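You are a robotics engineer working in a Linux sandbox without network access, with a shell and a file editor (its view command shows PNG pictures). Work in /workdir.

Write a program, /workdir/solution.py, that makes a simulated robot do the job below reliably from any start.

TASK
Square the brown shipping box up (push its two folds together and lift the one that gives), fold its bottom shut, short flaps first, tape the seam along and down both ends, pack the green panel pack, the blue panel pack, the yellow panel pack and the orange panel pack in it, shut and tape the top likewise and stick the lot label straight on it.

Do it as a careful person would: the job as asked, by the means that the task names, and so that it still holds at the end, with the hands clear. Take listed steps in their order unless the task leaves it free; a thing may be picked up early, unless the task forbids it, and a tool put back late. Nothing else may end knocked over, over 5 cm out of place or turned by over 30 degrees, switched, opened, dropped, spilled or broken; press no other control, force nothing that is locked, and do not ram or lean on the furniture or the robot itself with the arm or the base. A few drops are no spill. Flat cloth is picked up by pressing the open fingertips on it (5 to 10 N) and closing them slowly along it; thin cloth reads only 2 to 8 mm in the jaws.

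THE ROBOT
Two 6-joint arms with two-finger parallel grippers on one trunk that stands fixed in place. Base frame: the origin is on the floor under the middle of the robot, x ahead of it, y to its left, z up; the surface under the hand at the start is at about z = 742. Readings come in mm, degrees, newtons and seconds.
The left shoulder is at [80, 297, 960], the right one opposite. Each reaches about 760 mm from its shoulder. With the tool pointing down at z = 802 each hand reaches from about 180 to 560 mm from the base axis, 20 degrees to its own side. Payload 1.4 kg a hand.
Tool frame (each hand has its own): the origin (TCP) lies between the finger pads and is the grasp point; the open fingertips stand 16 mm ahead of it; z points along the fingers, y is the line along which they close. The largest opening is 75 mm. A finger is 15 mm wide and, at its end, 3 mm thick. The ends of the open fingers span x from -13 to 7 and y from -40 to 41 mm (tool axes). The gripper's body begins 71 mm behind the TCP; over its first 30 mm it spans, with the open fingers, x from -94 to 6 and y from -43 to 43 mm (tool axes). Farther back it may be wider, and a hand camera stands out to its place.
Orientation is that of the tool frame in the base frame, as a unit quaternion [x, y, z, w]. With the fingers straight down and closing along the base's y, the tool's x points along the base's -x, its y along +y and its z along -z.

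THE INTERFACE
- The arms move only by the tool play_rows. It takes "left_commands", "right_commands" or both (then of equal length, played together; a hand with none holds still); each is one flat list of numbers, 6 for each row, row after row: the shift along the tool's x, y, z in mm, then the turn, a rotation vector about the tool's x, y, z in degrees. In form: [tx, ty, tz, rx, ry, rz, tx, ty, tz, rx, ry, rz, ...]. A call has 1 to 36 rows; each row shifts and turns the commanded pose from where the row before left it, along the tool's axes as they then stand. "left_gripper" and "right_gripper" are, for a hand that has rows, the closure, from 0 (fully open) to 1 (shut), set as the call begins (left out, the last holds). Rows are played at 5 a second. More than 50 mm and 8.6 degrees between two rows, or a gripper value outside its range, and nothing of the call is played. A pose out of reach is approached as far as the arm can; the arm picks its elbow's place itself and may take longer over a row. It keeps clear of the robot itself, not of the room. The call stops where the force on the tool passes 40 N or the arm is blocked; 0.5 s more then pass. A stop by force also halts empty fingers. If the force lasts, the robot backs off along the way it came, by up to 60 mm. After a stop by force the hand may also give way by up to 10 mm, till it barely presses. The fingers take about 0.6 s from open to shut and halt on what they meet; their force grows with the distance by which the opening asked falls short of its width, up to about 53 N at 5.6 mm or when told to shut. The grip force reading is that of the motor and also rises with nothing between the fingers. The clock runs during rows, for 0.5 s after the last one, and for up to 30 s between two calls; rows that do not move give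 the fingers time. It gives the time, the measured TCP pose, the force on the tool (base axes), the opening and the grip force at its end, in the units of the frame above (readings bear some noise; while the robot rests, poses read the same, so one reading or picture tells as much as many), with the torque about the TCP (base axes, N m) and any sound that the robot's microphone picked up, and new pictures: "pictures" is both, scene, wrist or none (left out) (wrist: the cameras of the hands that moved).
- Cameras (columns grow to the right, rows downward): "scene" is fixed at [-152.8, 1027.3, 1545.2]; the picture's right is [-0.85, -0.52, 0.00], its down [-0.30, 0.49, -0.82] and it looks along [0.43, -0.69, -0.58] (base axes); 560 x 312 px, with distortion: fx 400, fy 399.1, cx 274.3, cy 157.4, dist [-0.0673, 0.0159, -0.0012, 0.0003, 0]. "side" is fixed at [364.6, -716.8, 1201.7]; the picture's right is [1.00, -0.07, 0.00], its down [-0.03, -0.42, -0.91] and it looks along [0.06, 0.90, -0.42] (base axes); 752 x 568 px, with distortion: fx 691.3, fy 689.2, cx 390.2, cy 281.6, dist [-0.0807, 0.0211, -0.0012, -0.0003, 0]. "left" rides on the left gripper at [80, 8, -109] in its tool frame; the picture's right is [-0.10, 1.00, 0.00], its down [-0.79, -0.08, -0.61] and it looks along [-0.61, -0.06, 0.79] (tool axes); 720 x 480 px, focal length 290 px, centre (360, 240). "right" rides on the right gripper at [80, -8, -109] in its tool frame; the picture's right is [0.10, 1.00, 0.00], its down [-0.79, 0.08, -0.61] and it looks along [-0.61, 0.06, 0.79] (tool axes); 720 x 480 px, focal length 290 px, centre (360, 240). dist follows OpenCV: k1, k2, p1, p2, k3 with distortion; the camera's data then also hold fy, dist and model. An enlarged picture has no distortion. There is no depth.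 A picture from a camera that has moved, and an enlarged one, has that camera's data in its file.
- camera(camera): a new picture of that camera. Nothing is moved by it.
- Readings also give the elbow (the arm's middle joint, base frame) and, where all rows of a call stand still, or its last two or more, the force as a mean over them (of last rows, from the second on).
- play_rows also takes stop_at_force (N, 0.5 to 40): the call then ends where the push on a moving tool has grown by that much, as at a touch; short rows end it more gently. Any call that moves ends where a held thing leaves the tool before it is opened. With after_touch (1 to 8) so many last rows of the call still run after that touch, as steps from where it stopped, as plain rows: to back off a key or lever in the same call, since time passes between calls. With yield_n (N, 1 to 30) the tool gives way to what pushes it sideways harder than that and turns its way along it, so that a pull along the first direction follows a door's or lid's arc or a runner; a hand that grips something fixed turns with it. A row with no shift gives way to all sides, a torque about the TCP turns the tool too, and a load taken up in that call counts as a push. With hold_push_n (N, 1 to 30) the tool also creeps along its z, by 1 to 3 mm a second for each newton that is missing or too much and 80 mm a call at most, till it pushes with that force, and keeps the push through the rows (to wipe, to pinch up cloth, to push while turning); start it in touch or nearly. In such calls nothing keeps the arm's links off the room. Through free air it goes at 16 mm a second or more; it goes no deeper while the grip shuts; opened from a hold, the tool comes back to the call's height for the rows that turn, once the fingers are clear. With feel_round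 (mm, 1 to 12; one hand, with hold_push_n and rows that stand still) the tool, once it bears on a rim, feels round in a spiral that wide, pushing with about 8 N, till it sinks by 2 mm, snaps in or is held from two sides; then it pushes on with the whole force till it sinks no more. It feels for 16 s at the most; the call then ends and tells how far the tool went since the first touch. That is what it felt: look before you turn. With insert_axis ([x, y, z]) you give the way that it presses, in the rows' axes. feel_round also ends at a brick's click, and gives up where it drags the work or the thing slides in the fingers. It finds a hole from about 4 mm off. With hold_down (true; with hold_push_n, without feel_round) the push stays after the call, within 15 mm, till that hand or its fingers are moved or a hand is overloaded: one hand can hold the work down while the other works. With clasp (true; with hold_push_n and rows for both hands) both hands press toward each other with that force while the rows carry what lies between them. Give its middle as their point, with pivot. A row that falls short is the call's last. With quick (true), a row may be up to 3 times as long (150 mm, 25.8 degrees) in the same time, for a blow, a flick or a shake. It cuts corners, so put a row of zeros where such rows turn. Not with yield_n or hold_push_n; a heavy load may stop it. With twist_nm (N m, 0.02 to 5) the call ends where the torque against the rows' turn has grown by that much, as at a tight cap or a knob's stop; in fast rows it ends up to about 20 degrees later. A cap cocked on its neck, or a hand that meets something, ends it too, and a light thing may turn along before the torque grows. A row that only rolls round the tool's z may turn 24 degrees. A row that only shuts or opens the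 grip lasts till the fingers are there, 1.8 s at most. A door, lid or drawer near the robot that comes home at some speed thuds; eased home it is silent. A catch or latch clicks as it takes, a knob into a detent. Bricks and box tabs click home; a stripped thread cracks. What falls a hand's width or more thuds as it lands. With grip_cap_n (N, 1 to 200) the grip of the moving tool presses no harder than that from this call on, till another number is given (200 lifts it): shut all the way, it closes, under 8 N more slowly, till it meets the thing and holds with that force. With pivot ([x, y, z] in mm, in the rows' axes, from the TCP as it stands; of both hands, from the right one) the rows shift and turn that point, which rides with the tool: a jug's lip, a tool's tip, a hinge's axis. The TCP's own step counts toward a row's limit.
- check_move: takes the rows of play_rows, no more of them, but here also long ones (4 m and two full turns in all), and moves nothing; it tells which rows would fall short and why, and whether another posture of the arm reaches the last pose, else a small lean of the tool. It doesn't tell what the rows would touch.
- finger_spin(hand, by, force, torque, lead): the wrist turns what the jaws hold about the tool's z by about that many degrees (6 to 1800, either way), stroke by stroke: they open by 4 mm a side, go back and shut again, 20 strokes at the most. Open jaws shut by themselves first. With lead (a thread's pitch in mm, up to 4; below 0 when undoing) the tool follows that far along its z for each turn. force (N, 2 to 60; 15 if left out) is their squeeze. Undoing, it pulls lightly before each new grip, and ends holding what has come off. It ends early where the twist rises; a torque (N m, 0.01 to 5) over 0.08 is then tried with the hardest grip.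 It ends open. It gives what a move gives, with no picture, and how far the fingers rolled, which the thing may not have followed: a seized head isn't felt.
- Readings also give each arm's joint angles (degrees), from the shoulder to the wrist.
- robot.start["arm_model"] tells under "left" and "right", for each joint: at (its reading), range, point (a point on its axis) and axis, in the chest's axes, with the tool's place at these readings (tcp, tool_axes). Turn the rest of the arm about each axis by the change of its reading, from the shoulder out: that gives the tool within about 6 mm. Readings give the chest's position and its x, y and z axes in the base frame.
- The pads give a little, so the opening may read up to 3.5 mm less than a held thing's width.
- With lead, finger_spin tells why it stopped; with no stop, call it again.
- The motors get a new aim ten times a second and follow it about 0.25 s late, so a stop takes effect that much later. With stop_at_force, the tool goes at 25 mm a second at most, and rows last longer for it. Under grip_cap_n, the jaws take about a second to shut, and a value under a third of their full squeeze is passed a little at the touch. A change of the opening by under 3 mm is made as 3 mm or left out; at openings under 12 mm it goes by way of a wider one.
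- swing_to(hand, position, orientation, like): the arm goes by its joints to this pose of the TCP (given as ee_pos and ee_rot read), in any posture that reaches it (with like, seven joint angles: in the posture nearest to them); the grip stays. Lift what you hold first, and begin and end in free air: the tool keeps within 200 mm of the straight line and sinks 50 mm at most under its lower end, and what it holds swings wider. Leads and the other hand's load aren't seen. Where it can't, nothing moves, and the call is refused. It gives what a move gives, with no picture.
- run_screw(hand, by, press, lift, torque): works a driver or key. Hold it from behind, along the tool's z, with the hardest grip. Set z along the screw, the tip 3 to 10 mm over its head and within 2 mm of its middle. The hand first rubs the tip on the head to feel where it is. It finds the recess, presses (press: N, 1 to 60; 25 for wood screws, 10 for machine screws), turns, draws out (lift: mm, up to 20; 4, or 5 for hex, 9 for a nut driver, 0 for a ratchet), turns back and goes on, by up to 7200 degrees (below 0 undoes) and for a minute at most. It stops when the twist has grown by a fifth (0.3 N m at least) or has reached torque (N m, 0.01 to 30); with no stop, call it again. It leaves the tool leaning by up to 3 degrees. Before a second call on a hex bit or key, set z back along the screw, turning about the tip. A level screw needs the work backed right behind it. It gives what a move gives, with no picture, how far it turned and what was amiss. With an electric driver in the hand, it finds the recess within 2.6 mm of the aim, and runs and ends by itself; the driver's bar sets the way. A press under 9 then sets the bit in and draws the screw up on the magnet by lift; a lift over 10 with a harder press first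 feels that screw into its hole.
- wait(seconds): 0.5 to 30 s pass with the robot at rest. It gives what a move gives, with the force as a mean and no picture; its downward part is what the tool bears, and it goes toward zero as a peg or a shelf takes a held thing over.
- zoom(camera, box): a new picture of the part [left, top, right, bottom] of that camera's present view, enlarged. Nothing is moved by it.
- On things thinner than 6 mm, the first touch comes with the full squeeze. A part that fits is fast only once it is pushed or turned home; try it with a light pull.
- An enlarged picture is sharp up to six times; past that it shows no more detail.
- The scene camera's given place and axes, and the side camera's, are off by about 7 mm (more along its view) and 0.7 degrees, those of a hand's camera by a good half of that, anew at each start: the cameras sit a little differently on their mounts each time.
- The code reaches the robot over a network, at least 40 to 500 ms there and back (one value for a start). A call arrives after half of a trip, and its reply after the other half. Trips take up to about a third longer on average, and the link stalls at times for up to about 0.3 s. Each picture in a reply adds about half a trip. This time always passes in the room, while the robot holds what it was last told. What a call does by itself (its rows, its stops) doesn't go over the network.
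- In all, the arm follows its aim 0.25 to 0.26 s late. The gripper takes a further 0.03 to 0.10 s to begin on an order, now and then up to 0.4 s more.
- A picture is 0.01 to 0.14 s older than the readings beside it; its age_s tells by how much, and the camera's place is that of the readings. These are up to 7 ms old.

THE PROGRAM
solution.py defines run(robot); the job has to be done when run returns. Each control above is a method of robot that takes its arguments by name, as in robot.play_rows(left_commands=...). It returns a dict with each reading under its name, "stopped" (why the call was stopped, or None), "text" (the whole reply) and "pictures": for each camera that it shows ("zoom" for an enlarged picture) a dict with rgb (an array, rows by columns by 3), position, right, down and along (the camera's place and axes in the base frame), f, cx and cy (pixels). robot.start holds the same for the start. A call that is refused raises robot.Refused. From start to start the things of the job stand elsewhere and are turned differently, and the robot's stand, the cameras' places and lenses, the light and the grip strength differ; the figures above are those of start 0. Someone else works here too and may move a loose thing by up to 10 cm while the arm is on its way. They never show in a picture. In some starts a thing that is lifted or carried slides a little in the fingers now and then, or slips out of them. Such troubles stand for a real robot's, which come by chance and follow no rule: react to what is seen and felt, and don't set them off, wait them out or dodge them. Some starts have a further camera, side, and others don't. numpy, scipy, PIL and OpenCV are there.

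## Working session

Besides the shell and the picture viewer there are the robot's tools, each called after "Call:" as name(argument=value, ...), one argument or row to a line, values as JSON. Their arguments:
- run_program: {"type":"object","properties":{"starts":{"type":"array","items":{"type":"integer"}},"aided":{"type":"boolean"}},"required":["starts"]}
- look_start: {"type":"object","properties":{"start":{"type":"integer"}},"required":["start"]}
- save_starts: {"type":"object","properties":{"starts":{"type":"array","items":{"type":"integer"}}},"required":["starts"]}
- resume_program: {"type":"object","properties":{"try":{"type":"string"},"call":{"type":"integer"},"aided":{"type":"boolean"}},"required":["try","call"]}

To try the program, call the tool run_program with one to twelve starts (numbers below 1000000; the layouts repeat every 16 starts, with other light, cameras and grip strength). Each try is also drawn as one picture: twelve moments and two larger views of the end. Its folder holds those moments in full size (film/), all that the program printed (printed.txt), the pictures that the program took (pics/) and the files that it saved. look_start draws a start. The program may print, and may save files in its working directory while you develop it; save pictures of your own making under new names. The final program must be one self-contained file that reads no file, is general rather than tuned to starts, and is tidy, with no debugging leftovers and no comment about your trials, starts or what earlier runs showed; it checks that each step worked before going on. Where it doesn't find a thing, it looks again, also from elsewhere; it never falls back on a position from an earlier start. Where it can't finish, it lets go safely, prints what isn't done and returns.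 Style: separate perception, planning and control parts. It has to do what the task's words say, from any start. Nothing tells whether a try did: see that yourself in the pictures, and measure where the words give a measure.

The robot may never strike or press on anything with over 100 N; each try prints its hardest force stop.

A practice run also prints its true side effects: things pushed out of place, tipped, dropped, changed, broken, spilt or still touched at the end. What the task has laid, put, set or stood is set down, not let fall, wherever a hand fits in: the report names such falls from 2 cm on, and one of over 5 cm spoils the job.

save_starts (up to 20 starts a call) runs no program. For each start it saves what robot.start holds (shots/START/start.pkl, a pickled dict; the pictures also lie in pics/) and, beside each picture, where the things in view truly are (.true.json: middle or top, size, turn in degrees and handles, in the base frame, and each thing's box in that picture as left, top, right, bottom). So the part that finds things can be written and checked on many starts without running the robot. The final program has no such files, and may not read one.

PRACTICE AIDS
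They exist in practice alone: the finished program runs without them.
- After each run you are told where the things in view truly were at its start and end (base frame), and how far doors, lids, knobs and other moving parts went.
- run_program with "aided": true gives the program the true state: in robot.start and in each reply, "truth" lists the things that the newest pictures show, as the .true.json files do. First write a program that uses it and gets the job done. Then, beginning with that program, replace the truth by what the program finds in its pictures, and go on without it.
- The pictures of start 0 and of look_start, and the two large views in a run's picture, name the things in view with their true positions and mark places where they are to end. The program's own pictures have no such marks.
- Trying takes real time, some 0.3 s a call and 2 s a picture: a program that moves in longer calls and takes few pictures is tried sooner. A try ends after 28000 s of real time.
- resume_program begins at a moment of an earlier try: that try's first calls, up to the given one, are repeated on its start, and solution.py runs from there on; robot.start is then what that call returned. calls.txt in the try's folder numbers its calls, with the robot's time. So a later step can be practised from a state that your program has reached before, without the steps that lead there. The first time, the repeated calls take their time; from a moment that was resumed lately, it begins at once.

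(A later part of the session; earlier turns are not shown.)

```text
truly, parts that move: brown shipping box back bottom flap turns from 90 (shut) to 0 (open) degrees: 0 at the start, -1.5 to 90.4 on the way, 90 at the end; brown shipping box right bottom flap turns from 90 (shut) to 0 (open) degrees: -0 at the start, -0 to 169.5 on the way, 89.7 at the end; brown shipping box front bottom flap turns from 90 (shut) to 0 (open) degrees: 0 at the start, -1.5 to 90.5 on the way, 90 at the end; brown shipping box left bottom flap turns from 90 (shut) to 0 (open) degrees: 0 at the start, 0 to 169.2 on the way, 89.7 at the end; brown shipping box back wall turns from 90 (shut) to 0 (open) degrees: 178 at the start, 45 to 178 on the way, 92.6 at the end; brown shipping box right wall turns from 90 (shut) to 0 (open) degrees: 2 at the start, 2 to 135 on the way, 87.4 at the end; brown shipping box left wall turns from 90 (shut) to 0 (open) degrees: 2 at the start, 2 to 135 on the way, 87.4 at the end; brown shipping box back top flap turns from 90 (shut) to 0 (open) degrees: 0 at the start, -1.5 to 90.4 on the way, 90.2 at the end
The box is packed, taped and labelled.

start 219: the program ran to its end; ended at 1141 s after 556 calls; force stops 0; side effects: none; picture: runs/121_start219/film.png
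truly, at the start (base frame, mm): brown shipping box middle [466.0, 58.0, 744.0], turned -82.0 degrees; green panel pack middle [588.0, 227.0, 761.0], turned 160.0 degrees; brown shipping box inside top [421.0, 51.0, 820.0], turned -82.0 degrees; blue panel pack middle [382.0, 225.0, 761.0], turned -95.0 degrees; yellow panel pack middle [414.0, -270.0, 761.0], turned -153.0 degrees; orange panel pack middle [543.0, -287.0, 760.0], turned 8.0 degrees; lot label middle [452.0, 391.0, 815.0], turned -83.0 degrees; brown shipping box left bottom flap middle [377.0, 81.0, 750.0], turned to 0.0 degrees (shut 90.0, open 0.0); brown shipping box front bottom flap middle [378.0, 45.0, 744.0], turned to 0.0 degrees (shut 90.0, open 0.0); red tape gun middle [585.0, -436.0, 769.0], turned 22.0 degrees; brown shipping box left wall middle [461.0, 93.0, 750.0], turned to 2.0 degrees (shut 90.0, open 0.0); label feeder middle [490.0, 396.0, 777.0], turned -83.0 degrees; brown shipping box left top flap middle [545.0, 104.0, 750.0], turned to 0.0 degrees (shut 90.0, open 0.0); brown shipping box front top flap middle [553.0, 70.0, 744.0], turned to 0.0 degrees (shut 90.0, open 0.0); brown shipping box back bottom flap middle [399.0, -103.0, 753.0], turned to 0.0 degrees (shut 90.0, open 0.0); brown shipping box right bottom flap middle [407.0, -137.0, 746.0], turned to -0.0 degrees (shut 90.0, open 0.0)
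truly, at the end (base frame, mm): brown shipping box middle [450.0, 18.0, 794.0], turned -49.0 degrees; green panel pack middle [412.0, -9.0, 768.0], turned 131.0 degrees; brown shipping box inside top [392.0, -32.0, 750.0], turned -49.0 degrees; blue panel pack middle [369.0, -51.0, 768.0], turned -49.0 degrees; yellow panel pack middle [408.0, -4.0, 808.0], turned 132.0 degrees; orange panel pack middle [360.0, -46.0, 808.0], turned 131.0 degrees; lot label middle [423.0, -12.0, 848.0], turned -139.0 degrees; label feeder middle [490.0, 396.0, 777.0], turned -83.0 degrees; brown shipping box back wall middle [338.0, -88.0, 794.0], turned to 92.5 degrees (shut 90.0, open 0.0); brown shipping box back top flap middle [367.0, -63.0, 845.0], turned to 90.2 degrees (shut 90.0, open 0.0); brown shipping box right top flap middle [441.0, -91.0, 840.0], turned to 91.9 degrees (shut 90.0, open 0.0); brown shipping box left wall middle [320.0, 49.0, 794.0], turned to 87.5 degrees (shut 90.0, open 0.0); brown shipping box left top flap middle [347.0, 22.0, 841.0], turned to 89.9 degrees (shut 90.0, open 0.0); brown shipping box right wall middle [468.0, -119.0, 794.0], turned to 87.5 degrees (shut 90.0, open 0.0); brown shipping box back bottom flap middle [367.0, -63.0, 744.0], turned to 90.0 degrees (shut 90.0, open 0.0); brown shipping box front top flap middle [421.0, -7.0, 845.0], turned to 90.0 degrees (shut 90.0, open 0.0)
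truly, parts that move: brown shipping box left bottom flap turns from 90 (shut) to 0 (open) degrees: 0 at the start, 0 to 169.9 on the way, 89.7 at the end; brown shipping box front bottom flap turns from 90 (shut) to 0 (open) degrees: 0 at the start, 0 to 90.4 on the way, 90 at the end; brown shipping box left wall turns from 90 (shut) to 0 (open) degrees: 2 at the start, 2 to 135 on the way, 87.5 at the end; brown shipping box left top flap turns from 90 (shut) to 0 (open) degrees: 0 at the start, -1.5 to 98.4 on the way, 89.9 at the end; brown shipping box front top flap turns from 90 (shut) to 0 (open) degrees: 0 at the start, -1.5 to 90 on the way, 90 at the end; brown shipping box back bottom flap turns from 90 (shut) to 0 (open) degrees: 0 at the start, 0 to 90.4 on the way, 90 at the end; brown shipping box right bottom flap turns from 90 (shut) to 0 (open) degrees: -0 at the start, -0 to 169.5 on the way, 89.7 at the end; brown shipping box right wall turns from 90 (shut) to 0 (open) degrees: 2 at the start, 2 to 135 on the way, 87.5 at the end
The box is packed, taped and labelled.

start 220: the program ran to its end; ended at 1118 s after 513 calls; force stops 0; side effects: none; picture: runs/121_start220/film.png
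truly, at the start (base frame, mm): brown shipping box middle [527.0, 34.0, 744.0], turned -84.0 degrees; green panel pack middle [349.0, 292.0, 760.0], turned 102.0 degrees; brown shipping box inside top [483.0, 29.0, 820.0], turned -84.0 degrees; blue panel pack middle [572.0, 258.0, 760.0], turned 172.0 degrees; yellow panel pack middle [340.0, -277.0, 761.0], turned -80.0 degrees; orange panel pack middle [516.0, -301.0, 761.0], turned -119.0 degrees; lot label middle [495.0, 386.0, 815.0], turned -100.0 degrees; brown shipping box back bottom flap middle [454.0, -124.0, 753.0], turned to 0.0 degrees (shut 90.0, open 0.0); brown shipping box right bottom flap middle [462.0, -159.0, 746.0], turned to -0.0 degrees (shut 90.0, open 0.0); brown shipping box front bottom flap middle [439.0, 25.0, 744.0], turned to 0.0 degrees (shut 90.0, open 0.0); brown shipping box left bottom flap middle [439.0, 60.0, 750.0], turned to 0.0 degrees (shut 90.0, open 0.0); brown shipping box back wall middle [543.0, -115.0, 753.0], turned to 178.0 degrees (shut 90.0, open 0.0); brown shipping box right wall middle [546.0, -150.0, 746.0], turned to 2.0 degrees (shut 90.0, open 0.0); brown shipping box left wall middle [523.0, 69.0, 750.0], turned to 2.0 degrees (shut 90.0, open 0.0); brown shipping box back top flap middle [631.0, -106.0, 753.0], turned to 0.0 degrees (shut 90.0, open 0.0); brown shipping box right top flap middle [631.0, -141.0, 746.0], turned to -0.0 degrees (shut 90.0, open 0.0)
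truly, at the end (base frame, mm): brown shipping box middle [456.0, 32.0, 794.0], turned -50.0 degrees; green panel pack middle [421.0, 5.0, 769.0], turned 129.0 degrees; brown shipping box inside top [397.0, -17.0, 750.0], turned -50.0 degrees; blue panel pack middle [376.0, -34.0, 767.0], turned 130.0 degrees; yellow panel pack middle [414.0, 13.0, 809.0], turned 129.0 degrees; orange panel pack middle [364.0, -27.0, 808.0], turned -51.0 degrees; lot label middle [431.0, 6.0, 847.0], turned -141.0 degrees; brown shipping box back wall middle [342.0, -71.0, 794.0], turned to 92.6 degrees (shut 90.0, open 0.0); brown shipping box back top flap middle [372.0, -47.0, 845.0], turned to 90.2 degrees (shut 90.0, open 0.0); label feeder middle [533.0, 380.0, 777.0], turned -100.0 degrees; brown shipping box left wall middle [328.0, 66.0, 794.0], turned to 87.4 degrees (shut 90.0, open 0.0); brown shipping box left top flap middle [354.0, 38.0, 841.0], turned to 89.9 degrees (shut 90.0, open 0.0); brown shipping box right top flap middle [445.0, -78.0, 840.0], turned to 92.0 degrees (shut 90.0, open 0.0); red tape gun middle [505.0, -437.0, 769.0], turned 3.0 degrees; brown shipping box right wall middle [471.0, -106.0, 794.0], turned to 87.4 degrees (shut 90.0, open 0.0); brown shipping box back bottom flap middle [372.0, -47.0, 744.0], turned to 90.0 degrees (shut 90.0, open 0.0)
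truly, parts that move: brown shipping box back bottom flap turns from 90 (shut) to 0 (open) degrees: 0 at the start, 0 to 90.4 on the way, 90 at the end; brown shipping box right bottom flap turns from 90 (shut) to 0 (open) degrees: -0 at the start, -0 to 170 on the way, 89.7 at the end; brown shipping box front bottom flap turns from 90 (shut) to 0 (open) degrees: 0 at the start, 0 to 90.4 on the way, 90 at the end; brown shipping box left bottom flap turns from 90 (shut) to 0 (open) degrees: 0 at the start, 0 to 170 on the way, 89.7 at the end; brown shipping box back wall turns from 90 (shut) to 0 (open) degrees: 178 at the start, 45 to 178 on the way, 92.6 at the end; brown shipping box right wall turns from 90 (shut) to 0 (open) degrees: 2 at the start, 2 to 135 on the way, 87.4 at the end; brown shipping box left wall turns from 90 (shut) to 0 (open) degrees: 2 at the start, 2 to 135 on the way, 87.4 at the end; brown shipping box back top flap turns from 90 (shut) to 0 (open) degrees: 0 at the start, -1 to 90.4 on the way, 90.2 at the end
The box is packed, taped and labelled.

start 221: the program ran to its end; ended at 1229 s after 608 calls; force stops 0; side effects: none; picture: runs/121_start221/film.png
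truly, at the start (base frame, mm): brown shipping box middle [308.0, 2.0, 744.0], turned -82.0 degrees; green panel pack middle [425.0, 203.0, 760.0], turned -175.0 degrees; brown shipping box inside top [264.0, -4.0, 820.0], turned -82.0 degrees; blue panel pack middle [295.0, 290.0, 760.0], turned -140.0 degrees; yellow panel pack middle [317.0, -313.0, 761.0], turned -169.0 degrees; orange panel pack middle [472.0, -334.0, 760.0], turned -2.0 degrees; lot label middle [400.0, 327.0, 815.0], turned -69.0 degrees; brown shipping box left top flap middle [387.0, 49.0, 750.0], turned to 0.0 degrees (shut 90.0, open 0.0); label feeder middle [436.0, 340.0, 777.0], turned -69.0 degrees; brown shipping box left wall middle [303.0, 37.0, 750.0], turned to 2.0 degrees (shut 90.0, open 0.0); brown shipping box back bottom flap middle [241.0, -159.0, 753.0], turned to 0.0 degrees (shut 90.0, open 0.0); brown shipping box back wall middle [329.0, -146.0, 753.0], turned to 178.0 degrees (shut 90.0, open 0.0); brown shipping box front bottom flap middle [220.0, -10.0, 744.0], turned to 0.0 degrees (shut 90.0, open 0.0); brown shipping box left bottom flap middle [219.0, 25.0, 750.0], turned to 0.0 degrees (shut 90.0, open 0.0); brown shipping box front top flap middle [396.0, 15.0, 744.0], turned to 0.0 degrees (shut 90.0, open 0.0); brown shipping box right bottom flap middle [250.0, -193.0, 746.0], turned to -0.0 degrees (shut 90.0, open 0.0)
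truly, at the end (base frame, mm): brown shipping box middle [450.0, 36.0, 794.0], turned -48.0 degrees; green panel pack middle [414.0, 7.0, 767.0], turned 133.0 degrees; brown shipping box inside top [393.0, -15.0, 750.0], turned -48.0 degrees; blue panel pack middle [369.0, -35.0, 768.0], turned -49.0 degrees; yellow panel pack middle [408.0, 16.0, 808.0], turned -47.0 degrees; orange panel pack middle [361.0, -25.0, 808.0], turned 133.0 degrees; lot label middle [421.0, 10.0, 847.0], turned -139.0 degrees; label feeder middle [436.0, 340.0, 777.0], turned -69.0 degrees; red tape gun middle [394.0, -494.0, 769.0], turned -20.0 degrees; brown shipping box left wall middle [321.0, 66.0, 794.0], turned to 87.4 degrees (shut 90.0, open 0.0); brown shipping box left top flap middle [347.0, 38.0, 841.0], turned to 89.9 degrees (shut 90.0, open 0.0); brown shipping box back wall middle [341.0, -71.0, 794.0], turned to 92.6 degrees (shut 90.0, open 0.0); brown shipping box back top flap middle [369.0, -46.0, 845.0], turned to 90.2 degrees (shut 90.0, open 0.0); brown shipping box right top flap middle [444.0, -73.0, 840.0], turned to 91.8 degrees (shut 90.0, open 0.0); brown shipping box right wall middle [470.0, -101.0, 794.0], turned to 87.4 degrees (shut 90.0, open 0.0); brown shipping box front top flap middle [422.0, 11.0, 845.0], turned to 90.2 degrees (shut 90.0, open 0.0)
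truly, parts that move: brown shipping box left top flap turns from 90 (shut) to 0 (open) degrees: 0 at the start, -0.5 to 98.4 on the way, 89.9 at the end; brown shipping box left wall turns from 90 (shut) to 0 (open) degrees: 2 at the start, 2 to 135 on the way, 87.4 at the end; brown shipping box back bottom flap turns from 90 (shut) to 0 (open) degrees: 0 at the start, -1.5 to 90.4 on the way, 90 at the end; brown shipping box back wall turns from 90 (shut) to 0 (open) degrees: 178 at the start, 45 to 178 on the way, 92.6 at the end; brown shipping box front bottom flap turns from 90 (shut) to 0 (open) degrees: 0 at the start, -1.5 to 90.3 on the way, 90 at the end; brown shipping box left bottom flap turns from 90 (shut) to 0 (open) degrees: 0 at the start, 0 to 168.1 on the way, 89.7 at the end; brown shipping box front top flap turns from 90 (shut) to 0 (open) degrees: 0 at the start, -0.1 to 90.2 on the way, 90.2 at the end; brown shipping box right bottom flap turns from 90 (shut) to 0 (open) degrees: -0 at the start, -0 to 169.8 on the way, 89.7 at the end
Trying again: a move was stopped in row 8 (right hand): the held thing left the tool.
Trying again: a move was stopped in row 5 (right hand): the held thing left the tool.
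The box is packed, taped and labelled.

start 222: the program ran to its end; ended at 1382 s after 574 calls; force stops 0; side effects: none; picture: runs/121_start222/film.png
truly, at the start (base frame, mm): brown shipping box middle [438.0, -23.0, 744.0], turned -88.0 degrees; green panel pack middle [441.0, 373.0, 760.0], turned -5.0 degrees; brown shipping box inside top [393.0, -24.0, 820.0], turned -88.0 degrees; blue panel pack middle [459.0, 195.0, 760.0], turned 31.0 degrees; yellow panel pack middle [414.0, -341.0, 760.0], turned -29.0 degrees; orange panel pack middle [530.0, -349.0, 760.0], turned -29.0 degrees; lot label middle [544.0, 323.0, 815.0], turned -84.0 degrees; brown shipping box back bottom flap middle [354.0, -175.0, 753.0], turned to 0.0 degrees (shut 90.0, open 0.0); brown shipping box front bottom flap middle [349.0, -25.0, 744.0], turned to 0.0 degrees (shut 90.0, open 0.0); brown shipping box left bottom flap middle [352.0, 10.0, 750.0], turned to 0.0 degrees (shut 90.0, open 0.0); brown shipping box right bottom flap middle [359.0, -210.0, 746.0], turned to -0.0 degrees (shut 90.0, open 0.0); brown shipping box back wall middle [443.0, -172.0, 753.0], turned to 178.0 degrees (shut 90.0, open 0.0); brown shipping box left wall middle [437.0, 12.0, 750.0], turned to 2.0 degrees (shut 90.0, open 0.0); brown shipping box right wall middle [444.0, -208.0, 746.0], turned to 2.0 degrees (shut 90.0, open 0.0); brown shipping box back top flap middle [532.0, -170.0, 753.0], turned to 0.0 degrees (shut 90.0, open 0.0); brown shipping box front top flap middle [527.0, -20.0, 744.0], turned to 0.0 degrees (shut 90.0, open 0.0)
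truly, at the end (base frame, mm): brown shipping box middle [449.0, 22.0, 794.0], turned -47.0 degrees; green panel pack middle [417.0, -6.0, 769.0], turned -48.0 degrees; brown shipping box inside top [393.0, -30.0, 750.0], turned -47.0 degrees; blue panel pack middle [373.0, -48.0, 768.0], turned -47.0 degrees; yellow panel pack middle [408.0, 4.0, 809.0], turned 132.0 degrees; orange panel pack middle [362.0, -41.0, 808.0], turned 133.0 degrees; lot label middle [423.0, -9.0, 847.0], turned -137.0 degrees; brown shipping box back wall middle [341.0, -87.0, 794.0], turned to 92.6 degrees (shut 90.0, open 0.0); brown shipping box back top flap middle [369.0, -61.0, 845.0], turned to 90.2 degrees (shut 90.0, open 0.0); brown shipping box right top flap middle [444.0, -88.0, 839.0], turned to 93.1 degrees (shut 90.0, open 0.0); brown shipping box left wall middle [319.0, 49.0, 794.0], turned to 87.4 degrees (shut 90.0, open 0.0); brown shipping box left top flap middle [346.0, 22.0, 841.0], turned to 89.9 degrees (shut 90.0, open 0.0); red tape gun middle [485.0, -502.0, 769.0], turned -17.0 degrees; brown shipping box right wall middle [471.0, -115.0, 794.0], turned to 87.4 degrees (shut 90.0, open 0.0); label feeder middle [582.0, 328.0, 777.0], turned -84.0 degrees; brown shipping box back bottom flap middle [369.0, -61.0, 744.0], turned to 90.0 degrees (shut 90.0, open 0.0)
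truly, parts that move: brown shipping box back bottom flap turns from 90 (shut) to 0 (open) degrees: 0 at the start, 0 to 90.4 on the way, 90 at the end; brown shipping box front bottom flap turns from 90 (shut) to 0 (open) degrees: 0 at the start, 0 to 90.4 on the way, 90 at the end; brown shipping box left bottom flap turns from 90 (shut) to 0 (open) degrees: 0 at the start, 0 to 170.5 on the way, 89.7 at the end; brown shipping box right bottom flap turns from 90 (shut) to 0 (open) degrees: -0 at the start, -0 to 169.3 on the way, 89.7 at the end; brown shipping box back wall turns from 90 (shut) to 0 (open) degrees: 178 at the start, 45 to 178 on the way, 92.6 at the end; brown shipping box left wall turns from 90 (shut) to 0 (open) degrees: 2 at the start, 2 to 135 on the way, 87.4 at the end; brown shipping box right wall turns from 90 (shut) to 0 (open) degrees: 2 at the start, 2 to 135 on the way, 87.4 at the end; brown shipping box back top flap turns from 90 (shut) to 0 (open) degrees: 0 at the start, -1.5 to 90.4 on the way, 90.2 at the end
Trying again: a move was stopped in row 8 (left hand): the held thing left the tool.
The box is packed, taped and labelled.

start 223: the program ran to its end; ended at 1201 s after 506 calls; force stops 0; side effects: none; picture: runs/121_start223/film.png
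truly, at the start (base frame, mm): brown shipping box middle [482.0, 4.0, 744.0], turned -103.0 degrees; green panel pack middle [311.0, 184.0, 761.0], turned -165.0 degrees; brown shipping box inside top [438.0, 14.0, 820.0], turned -103.0 degrees; blue panel pack middle [280.0, 266.0, 760.0], turned 12.0 degrees; yellow panel pack middle [301.0, -319.0, 760.0], turned -15.0 degrees; orange panel pack middle [608.0, -293.0, 760.0], turned 13.0 degrees; lot label middle [381.0, 371.0, 815.0], turned -75.0 degrees; brown shipping box back bottom flap middle [361.0, -122.0, 753.0], turned to 0.0 degrees (shut 90.0, open 0.0); brown shipping box right bottom flap middle [357.0, -157.0, 746.0], turned to -0.0 degrees (shut 90.0, open 0.0); brown shipping box back wall middle [447.0, -142.0, 753.0], turned to 178.0 degrees (shut 90.0, open 0.0); brown shipping box left bottom flap middle [407.0, 57.0, 750.0], turned to 0.0 degrees (shut 90.0, open 0.0); brown shipping box front bottom flap middle [395.0, 24.0, 744.0], turned to 0.0 degrees (shut 90.0, open 0.0); label feeder middle [417.0, 381.0, 777.0], turned -75.0 degrees; brown shipping box left wall middle [490.0, 38.0, 750.0], turned to 2.0 degrees (shut 90.0, open 0.0); brown shipping box back top flap middle [534.0, -163.0, 753.0], turned to 0.0 degrees (shut 90.0, open 0.0); brown shipping box left top flap middle [572.0, 18.0, 750.0], turned to 0.0 degrees (shut 90.0, open 0.0)
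truly, at the end (base frame, mm): brown shipping box middle [448.0, 17.0, 794.0], turned -49.0 degrees; green panel pack middle [410.0, -12.0, 768.0], turned 131.0 degrees; brown shipping box inside top [390.0, -34.0, 750.0], turned -49.0 degrees; blue panel pack middle [366.0, -54.0, 768.0], turned -49.0 degrees; yellow panel pack middle [407.0, -2.0, 808.0], turned 132.0 degrees; orange panel pack middle [360.0, -43.0, 808.0], turned -48.0 degrees; lot label middle [421.0, -15.0, 847.0], turned -139.0 degrees; label feeder middle [417.0, 381.0, 777.0], turned -75.0 degrees; red tape gun middle [433.0, -438.0, 769.0], turned -1.0 degrees; brown shipping box back wall middle [337.0, -89.0, 794.0], turned to 92.6 degrees (shut 90.0, open 0.0); brown shipping box back top flap middle [366.0, -64.0, 845.0], turned to 90.2 degrees (shut 90.0, open 0.0); brown shipping box right top flap middle [440.0, -92.0, 839.0], turned to 92.8 degrees (shut 90.0, open 0.0); brown shipping box left wall middle [318.0, 48.0, 794.0], turned to 87.4 degrees (shut 90.0, open 0.0); brown shipping box left top flap middle [345.0, 20.0, 841.0], turned to 89.9 degrees (shut 90.0, open 0.0); brown shipping box right wall middle [466.0, -120.0, 794.0], turned to 87.4 degrees (shut 90.0, open 0.0); brown shipping box back bottom flap middle [366.0, -64.0, 744.0], turned to 90.0 degrees (shut 90.0, open 0.0)
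truly, parts that move: brown shipping box back bottom flap turns from 90 (shut) to 0 (open) degrees: 0 at the start, 0 to 90.4 on the way, 90 at the end; brown shipping box right bottom flap turns from 90 (shut) to 0 (open) degrees: -0 at the start, -0 to 169.2 on the way, 89.7 at the end; brown shipping box back wall turns from 90 (shut) to 0 (open) degrees: 178 at the start, 45 to 178 on the way, 92.6 at the end; brown shipping box left bottom flap turns from 90 (shut) to 0 (open) degrees: 0 at the start, 0 to 169.7 on the way, 89.7 at the end; brown shipping box front bottom flap turns from 90 (shut) to 0 (open) degrees: 0 at the start, 0 to 90.4 on the way, 90 at the end; brown shipping box left wall turns from 90 (shut) to 0 (open) degrees: 2 at the start, 2 to 135 on the way, 87.4 at the end; brown shipping box back top flap turns from 90 (shut) to 0 (open) degrees: 0 at the start, -0.7 to 90.4 on the way, 90.2 at the end; brown shipping box left top flap turns from 90 (shut) to 0 (open) degrees: 0 at the start, -0.8 to 98.4 on the way, 89.9 at the end
Trying again: the grip on the orange panel pack missed.
The box is packed, taped and labelled.

start 224: the program ran to its end; ended at 1150 s after 486 calls; force stops 0; side effects: none; picture: runs/121_start224/film.png
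truly, at the start (base frame, mm): brown shipping box middle [430.0, 105.0, 744.0], turned -94.0 degrees; green panel pack middle [298.0, 418.0, 760.0], turned -43.0 degrees; brown shipping box inside top [385.0, 108.0, 820.0], turned -94.0 degrees; blue panel pack middle [335.0, 299.0, 760.0], turned 27.0 degrees; yellow panel pack middle [322.0, -218.0, 761.0], turned -16.0 degrees; orange panel pack middle [494.0, -202.0, 760.0], turned 10.0 degrees; lot label middle [397.0, 425.0, 815.0], turned -84.0 degrees; brown shipping box back bottom flap middle [330.0, -38.0, 753.0], turned to 0.0 degrees (shut 90.0, open 0.0); brown shipping box back wall middle [418.0, -45.0, 753.0], turned to 178.0 degrees (shut 90.0, open 0.0); brown shipping box front bottom flap middle [341.0, 112.0, 744.0], turned to 0.0 degrees (shut 90.0, open 0.0); brown shipping box left bottom flap middle [348.0, 147.0, 750.0], turned to 0.0 degrees (shut 90.0, open 0.0); brown shipping box left wall middle [433.0, 140.0, 750.0], turned to 2.0 degrees (shut 90.0, open 0.0); brown shipping box back top flap middle [507.0, -52.0, 753.0], turned to 0.0 degrees (shut 90.0, open 0.0); label feeder middle [434.0, 429.0, 777.0], turned -84.0 degrees; brown shipping box front top flap middle [518.0, 98.0, 744.0], turned to 0.0 degrees (shut 90.0, open 0.0); brown shipping box left top flap middle [517.0, 133.0, 750.0], turned to 0.0 degrees (shut 90.0, open 0.0)
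truly, at the end (base frame, mm): brown shipping box middle [452.0, 68.0, 794.0], turned -49.0 degrees; green panel pack middle [421.0, 39.0, 769.0], turned 131.0 degrees; brown shipping box inside top [394.0, 17.0, 750.0], turned -49.0 degrees; blue panel pack middle [377.0, -4.0, 769.0], turned -47.0 degrees; yellow panel pack middle [412.0, 45.0, 809.0], turned 131.0 degrees; orange panel pack middle [361.0, 5.0, 809.0], turned 132.0 degrees; lot label middle [426.0, 37.0, 847.0], turned -138.0 degrees; label feeder middle [434.0, 429.0, 777.0], turned -84.0 degrees; red tape gun middle [453.0, -332.0, 769.0], turned 7.0 degrees; brown shipping box left wall middle [322.0, 99.0, 794.0], turned to 87.4 degrees (shut 90.0, open 0.0); brown shipping box left top flap middle [349.0, 71.0, 841.0], turned to 90.0 degrees (shut 90.0, open 0.0); brown shipping box back wall middle [341.0, -38.0, 794.0], turned to 92.6 degrees (shut 90.0, open 0.0); brown shipping box front top flap middle [423.0, 43.0, 845.0], turned to 90.3 degrees (shut 90.0, open 0.0); brown shipping box back top flap middle [369.0, -13.0, 845.0], turned to 90.3 degrees (shut 90.0, open 0.0); brown shipping box left bottom flap middle [349.0, 71.0, 747.0], turned to 89.7 degrees (shut 90.0, open 0.0); brown shipping box right top flap middle [444.0, -41.0, 839.0], turned to 92.8 degrees (shut 90.0, open 0.0)
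truly, parts that move: brown shipping box back bottom flap turns from 90 (shut) to 0 (open) degrees: 0 at the start, 0 to 90.4 on the way, 90 at the end; brown shipping box back wall turns from 90 (shut) to 0 (open) degrees: 178 at the start, 45 to 178 on the way, 92.6 at the end; brown shipping box front bottom flap turns from 90 (shut) to 0 (open) degrees: 0 at the start, 0 to 90.4 on the way, 90 at the end; brown shipping box left bottom flap turns from 90 (shut) to 0 (open) degrees: 0 at the start, 0 to 169.9 on the way, 89.7 at the end; brown shipping box left wall turns from 90 (shut) to 0 (open) degrees: 2 at the start, 2 to 135 on the way, 87.4 at the end; brown shipping box back top flap turns from 90 (shut) to 0 (open) degrees: 0 at the start, -1.3 to 90.4 on the way, 90.3 at the end; brown shipping box front top flap turns from 90 (shut) to 0 (open) degrees: 0 at the start, -0.1 to 90.3 on the way, 90.3 at the end; brown shipping box left top flap turns from 90 (shut) to 0 (open) degrees: 0 at the start, 0 to 98.5 on the way, 90 at the end
The box is packed, taped and labelled.

start 225: the program ran to its end; ended at 1190 s after 524 calls; force stops 0; side effects: none; picture: runs/121_start225/film.png
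truly, at the start (base frame, mm): brown shipping box middle [466.0, 70.0, 744.0], turned -109.0 degrees; green panel pack middle [342.0, 334.0, 760.0], turned -118.0 degrees; brown shipping box inside top [424.0, 84.0, 820.0], turned -109.0 degrees; blue panel pack middle [492.0, 295.0, 760.0], turned -14.0 degrees; yellow panel pack middle [259.0, -202.0, 761.0], turned 96.0 degrees; orange panel pack middle [400.0, -230.0, 760.0], turned 170.0 degrees; lot label middle [507.0, 411.0, 815.0], turned -90.0 degrees; brown shipping box back bottom flap middle [333.0, -43.0, 753.0], turned to 0.0 degrees (shut 90.0, open 0.0); brown shipping box right bottom flap middle [325.0, -77.0, 746.0], turned to -0.0 degrees (shut 90.0, open 0.0); brown shipping box back wall middle [417.0, -72.0, 753.0], turned to 178.0 degrees (shut 90.0, open 0.0); brown shipping box left bottom flap middle [398.0, 131.0, 750.0], turned to 0.0 degrees (shut 90.0, open 0.0); label feeder middle [545.0, 411.0, 777.0], turned -90.0 degrees; brown shipping box front bottom flap middle [382.0, 99.0, 744.0], turned to 0.0 degrees (shut 90.0, open 0.0); brown shipping box left wall middle [478.0, 103.0, 750.0], turned to 2.0 degrees (shut 90.0, open 0.0); brown shipping box back top flap middle [501.0, -101.0, 753.0], turned to 0.0 degrees (shut 90.0, open 0.0); brown shipping box left top flap middle [558.0, 75.0, 750.0], turned to 0.0 degrees (shut 90.0, open 0.0)
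truly, at the end (base frame, mm): brown shipping box middle [468.0, 34.0, 794.0], turned -49.0 degrees; green panel pack middle [433.0, 8.0, 767.0], turned 131.0 degrees; brown shipping box inside top [410.0, -16.0, 750.0], turned -49.0 degrees; blue panel pack middle [388.0, -34.0, 769.0], turned -51.0 degrees; yellow panel pack middle [427.0, 11.0, 808.0], turned -49.0 degrees; orange panel pack middle [376.0, -26.0, 809.0], turned -50.0 degrees; lot label middle [441.0, 4.0, 847.0], turned -140.0 degrees; red tape gun middle [427.0, -373.0, 769.0], turned -10.0 degrees; brown shipping box left wall middle [339.0, 67.0, 794.0], turned to 87.4 degrees (shut 90.0, open 0.0); brown shipping box back wall middle [356.0, -71.0, 794.0], turned to 92.6 degrees (shut 90.0, open 0.0); brown shipping box left top flap middle [365.0, 39.0, 841.0], turned to 89.9 degrees (shut 90.0, open 0.0); brown shipping box back top flap middle [385.0, -46.0, 845.0], turned to 90.2 degrees (shut 90.0, open 0.0); label feeder middle [545.0, 411.0, 777.0], turned -90.0 degrees; brown shipping box right top flap middle [459.0, -75.0, 840.0], turned to 92.4 degrees (shut 90.0, open 0.0); brown shipping box left bottom flap middle [365.0, 39.0, 747.0], turned to 89.7 degrees (shut 90.0, open 0.0); brown shipping box front top flap middle [439.0, 9.0, 845.0], turned to 90.2 degrees (shut 90.0, open 0.0)
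truly, parts that move: brown shipping box back bottom flap turns from 90 (shut) to 0 (open) degrees: 0 at the start, -1 to 90.4 on the way, 90 at the end; brown shipping box right bottom flap turns from 90 (shut) to 0 (open) degrees: -0 at the start, -0 to 169.8 on the way, 89.7 at the end; brown shipping box back wall turns from 90 (shut) to 0 (open) degrees: 178 at the start, 45 to 178 on the way, 92.6 at the end; brown shipping box left bottom flap turns from 90 (shut) to 0 (open) degrees: 0 at the start, 0 to 169.8 on the way, 89.7 at the end; brown shipping box front bottom flap turns from 90 (shut) to 0 (open) degrees: 0 at the start, -0.9 to 90.4 on the way, 90 at the end; brown shipping box left wall turns from 90 (shut) to 0 (open) degrees: 2 at the start, 2 to 135 on the way, 87.4 at the end; brown shipping box back top flap turns from 90 (shut) to 0 (open) degrees: 0 at the start, -0.3 to 90.4 on the way, 90.2 at the end; brown shipping box left top flap turns from 90 (shut) to 0 (open) degrees: 0 at the start, -1.1 to 98.4 on the way, 89.9 at the end
The box is packed, taped and labelled.

start 226: the program ran to its end; ended at 1171 s after 542 calls; force stops 0; side effects: none; picture: runs/121_start226/film.png
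truly, at the start (base frame, mm): brown shipping box middle [399.0, 56.0, 744.0], turned -103.0 degrees; green panel pack middle [497.0, 432.0, 760.0], turned 100.0 degrees; brown shipping box inside top [356.0, 66.0, 820.0], turned -103.0 degrees; blue panel pack middle [545.0, 254.0, 761.0], turned -108.0 degrees; yellow panel pack middle [317.0, -274.0, 760.0], turned -14.0 degrees; orange panel pack middle [474.0, -274.0, 760.0], turned -161.0 degrees; lot label middle [390.0, 314.0, 815.0], turned -93.0 degrees; brown shipping box back bottom flap middle [279.0, -70.0, 753.0], turned to 0.0 degrees (shut 90.0, open 0.0); brown shipping box right bottom flap middle [275.0, -106.0, 746.0], turned to -0.0 degrees (shut 90.0, open 0.0); label feeder middle [428.0, 312.0, 777.0], turned -93.0 degrees; brown shipping box back wall middle [365.0, -90.0, 753.0], turned to 178.0 degrees (shut 90.0, open 0.0); brown shipping box left bottom flap middle [324.0, 109.0, 750.0], turned to 0.0 degrees (shut 90.0, open 0.0); brown shipping box right wall middle [357.0, -125.0, 746.0], turned to 2.0 degrees (shut 90.0, open 0.0); brown shipping box front bottom flap middle [312.0, 76.0, 744.0], turned to 0.0 degrees (shut 90.0, open 0.0); brown shipping box left wall middle [407.0, 90.0, 750.0], turned to 2.0 degrees (shut 90.0, open 0.0); brown shipping box back top flap middle [452.0, -111.0, 753.0], turned to 0.0 degrees (shut 90.0, open 0.0)
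truly, at the end (base frame, mm): brown shipping box middle [453.0, 13.0, 794.0], turned -49.0 degrees; green panel pack middle [417.0, -15.0, 767.0], turned -48.0 degrees; brown shipping box inside top [395.0, -38.0, 750.0], turned -49.0 degrees; blue panel pack middle [372.0, -55.0, 768.0], turned 131.0 degrees; yellow panel pack middle [411.0, -4.0, 808.0], turned 131.0 degrees; orange panel pack middle [365.0, -50.0, 811.0], turned -48.0 degrees; lot label middle [425.0, -20.0, 848.0], turned -139.0 degrees; label feeder middle [428.0, 312.0, 777.0], turned -93.0 degrees; red tape gun middle [436.0, -413.0, 769.0], turned 1.0 degrees; brown shipping box back wall middle [342.0, -94.0, 794.0], turned to 92.6 degrees (shut 90.0, open 0.0); brown shipping box back top flap middle [371.0, -69.0, 845.0], turned to 90.2 degrees (shut 90.0, open 0.0); brown shipping box right top flap middle [445.0, -97.0, 840.0], turned to 91.9 degrees (shut 90.0, open 0.0); brown shipping box right wall middle [471.0, -125.0, 794.0], turned to 87.4 degrees (shut 90.0, open 0.0); brown shipping box left wall middle [323.0, 43.0, 794.0], turned to 87.4 degrees (shut 90.0, open 0.0); brown shipping box left top flap middle [350.0, 16.0, 841.0], turned to 89.9 degrees (shut 90.0, open 0.0); brown shipping box back bottom flap middle [371.0, -69.0, 744.0], turned to 90.0 degrees (shut 90.0, open 0.0)
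truly, parts that move: brown shipping box back bottom flap turns from 90 (shut) to 0 (open) degrees: 0 at the start, 0 to 90.1 on the way, 90 at the end; brown shipping box right bottom flap turns from 90 (shut) to 0 (open) degrees: -0 at the start, -0 to 169.8 on the way, 89.7 at the end; brown shipping box back wall turns from 90 (shut) to 0 (open) degrees: 178 at the start, 45 to 178 on the way, 92.6 at the end; brown shipping box left bottom flap turns from 90 (shut) to 0 (open) degrees: 0 at the start, 0 to 169.8 on the way, 89.7 at the end; brown shipping box right wall turns from 90 (shut) to 0 (open) degrees: 2 at the start, 2 to 135 on the way, 87.4 at the end; brown shipping box front bottom flap turns from 90 (shut) to 0 (open) degrees: 0 at the start, 0 to 90.4 on the way, 90 at the end; brown shipping box left wall turns from 90 (shut) to 0 (open) degrees: 2 at the start, 2 to 135 on the way, 87.4 at the end; brown shipping box back top flap turns from 90 (shut) to 0 (open) degrees: 0 at the start, -0.7 to 90.4 on the way, 90.2 at the end
Trying again: the grip on the orange panel pack missed.
The box is packed, taped and labelled.

start 227: the program ran to its end; ended at 754 s after 330 calls; force stops 0; side effects: none; picture: runs/121_start227/film.png
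truly, at the start (base frame, mm): brown shipping box middle [343.0, -61.0, 744.0], turned -76.0 degrees; green panel pack middle [283.0, 133.0, 760.0], turned -1.0 degrees; brown shipping box inside top [299.0, -72.0, 820.0], turned -76.0 degrees; blue panel pack middle [208.0, 236.0, 760.0], turned -90.0 degrees; yellow panel pack middle [233.0, -403.0, 761.0], turned -106.0 degrees; orange panel pack middle [482.0, -419.0, 760.0], turned -102.0 degrees; lot label middle [395.0, 248.0, 815.0], turned -85.0 degrees; brown shipping box back bottom flap middle [293.0, -228.0, 753.0], turned to 0.0 degrees (shut 90.0, open 0.0); brown shipping box back wall middle [379.0, -207.0, 753.0], turned to 178.0 degrees (shut 90.0, open 0.0); brown shipping box left wall middle [334.0, -27.0, 750.0], turned to 2.0 degrees (shut 90.0, open 0.0); brown shipping box left bottom flap middle [252.0, -48.0, 750.0], turned to 0.0 degrees (shut 90.0, open 0.0); brown shipping box left top flap middle [416.0, -7.0, 750.0], turned to 0.0 degrees (shut 90.0, open 0.0); brown shipping box front bottom flap middle [256.0, -83.0, 744.0], turned to 0.0 degrees (shut 90.0, open 0.0); brown shipping box back top flap middle [465.0, -185.0, 753.0], turned to 0.0 degrees (shut 90.0, open 0.0); brown shipping box front top flap middle [429.0, -40.0, 744.0], turned to 0.0 degrees (shut 90.0, open 0.0); label feeder middle [433.0, 251.0, 777.0], turned -85.0 degrees
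truly, at the end (base frame, mm): brown shipping box middle [474.0, -54.0, 794.0], turned -97.0 degrees; green panel pack middle [426.0, -45.0, 768.0], turned -98.0 degrees; brown shipping box inside top [398.0, -45.0, 750.0], turned -97.0 degrees; blue panel pack middle [199.0, 236.0, 760.0], turned -90.0 degrees; yellow panel pack middle [233.0, -403.0, 761.0], turned -106.0 degrees; orange panel pack middle [482.0, -419.0, 760.0], turned -102.0 degrees; lot label middle [399.0, 249.0, 815.0], turned -82.0 degrees; brown shipping box right top flap middle [384.0, -159.0, 879.0], turned to -0.0 degrees (shut 90.0, open 0.0); label feeder middle [437.0, 255.0, 777.0], turned -82.0 degrees; brown shipping box right wall middle [384.0, -159.0, 794.0], turned to 87.4 degrees (shut 90.0, open 0.0); red tape gun middle [303.0, -565.0, 769.0], turned 1.0 degrees; brown shipping box back top flap middle [321.0, -42.0, 883.0], turned to -0.1 degrees (shut 90.0, open 0.0); brown shipping box left top flap middle [410.0, 64.0, 879.0], turned to -1.5 degrees (shut 90.0, open 0.0); brown shipping box back wall middle [321.0, -42.0, 794.0], turned to 92.6 degrees (shut 90.0, open 0.0); brown shipping box front top flap middle [473.0, -54.0, 883.0], turned to 1.2 degrees (shut 90.0, open 0.0); brown shipping box left wall middle [410.0, 63.0, 794.0], turned to 87.4 degrees (shut 90.0, open 0.0)
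truly, parts that move: brown shipping box back bottom flap turns from 90 (shut) to 0 (open) degrees: 0 at the start, 0 to 90.1 on the way, 90 at the end; brown shipping box back wall turns from 90 (shut) to 0 (open) degrees: 178 at the start, 45 to 178 on the way, 92.6 at the end; brown shipping box left wall turns from 90 (shut) to 0 (open) degrees: 2 at the start, 2 to 135 on the way, 87.4 at the end; brown shipping box left bottom flap turns from 90 (shut) to 0 (open) degrees: 0 at the start, 0 to 169.9 on the way, 90 at the end; brown shipping box left top flap turns from 90 (shut) to 0 (open) degrees: 0 at the start, -1.8 to 0 on the way, -1.5 at the end; brown shipping box front bottom flap turns from 90 (shut) to 0 (open) degrees: 0 at the start, 0 to 90.4 on the way, 90.3 at the end; brown shipping box back top flap turns from 90 (shut) to 0 (open) degrees: 0 at the start, -0.9 to 1.1 on the way, -0.1 at the end; brown shipping box front top flap turns from 90 (shut) to 0 (open) degrees: 0 at the start, 0 to 2.4 on the way, 1.2 at the end
Trying again: a move was stopped in row 5 (left hand): the held thing left the tool.
Trying again: a move was stopped in row 4 (left hand): the held thing left the tool.
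Trying again: there is no room or reach to push the blue panel pack clear.
Trying again: there is no room or reach to push the blue panel pack clear.
Trying again: there is no room or reach to push the blue panel pack clear.
Stopped because there is no room or reach to push the blue panel pack clear. Not done: pack the blue panel pack; pack the yellow panel pack; pack the orange panel pack; fold the top shut; tape the top; put the tape gun back; lay the lot label on; press it down; take the hands clear.
```

```bash
cd /workdir && ls && cmp solution.py final_v1.py && echo same && ls runs | tail -14 && ls runs/121_start227 && cat runs/121_start227/printed.txt
```

```text
build.py
dev
final_v1.py
old
pics
runs
shots
solution.py
src
start0
tools
view
same
119_start215
120_start212
121_start216
121_start217
121_start218
121_start219
121_start220
121_start221
121_start222
121_start223
121_start224
121_start225
121_start226
121_start227
calls.txt
film
film.png
pics
printed.txt
solution.py
Trying again: a move was stopped in row 5 (left hand): the held thing left the tool.
Trying again: a move was stopped in row 4 (left hand): the held thing left the tool.
Trying again: there is no room or reach to push the blue panel pack clear.
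Trying again: there is no room or reach to push the blue panel pack clear.
Trying again: there is no room or reach to push the blue panel pack clear.
Stopped because there is no room or reach to push the blue panel pack clear. Not done: pack the blue panel pack; pack the yellow panel pack; pack the orange panel pack; fold the top shut; tape the top; put the tape gun back; lay the lot label on; press it down; take the hands clear.
```

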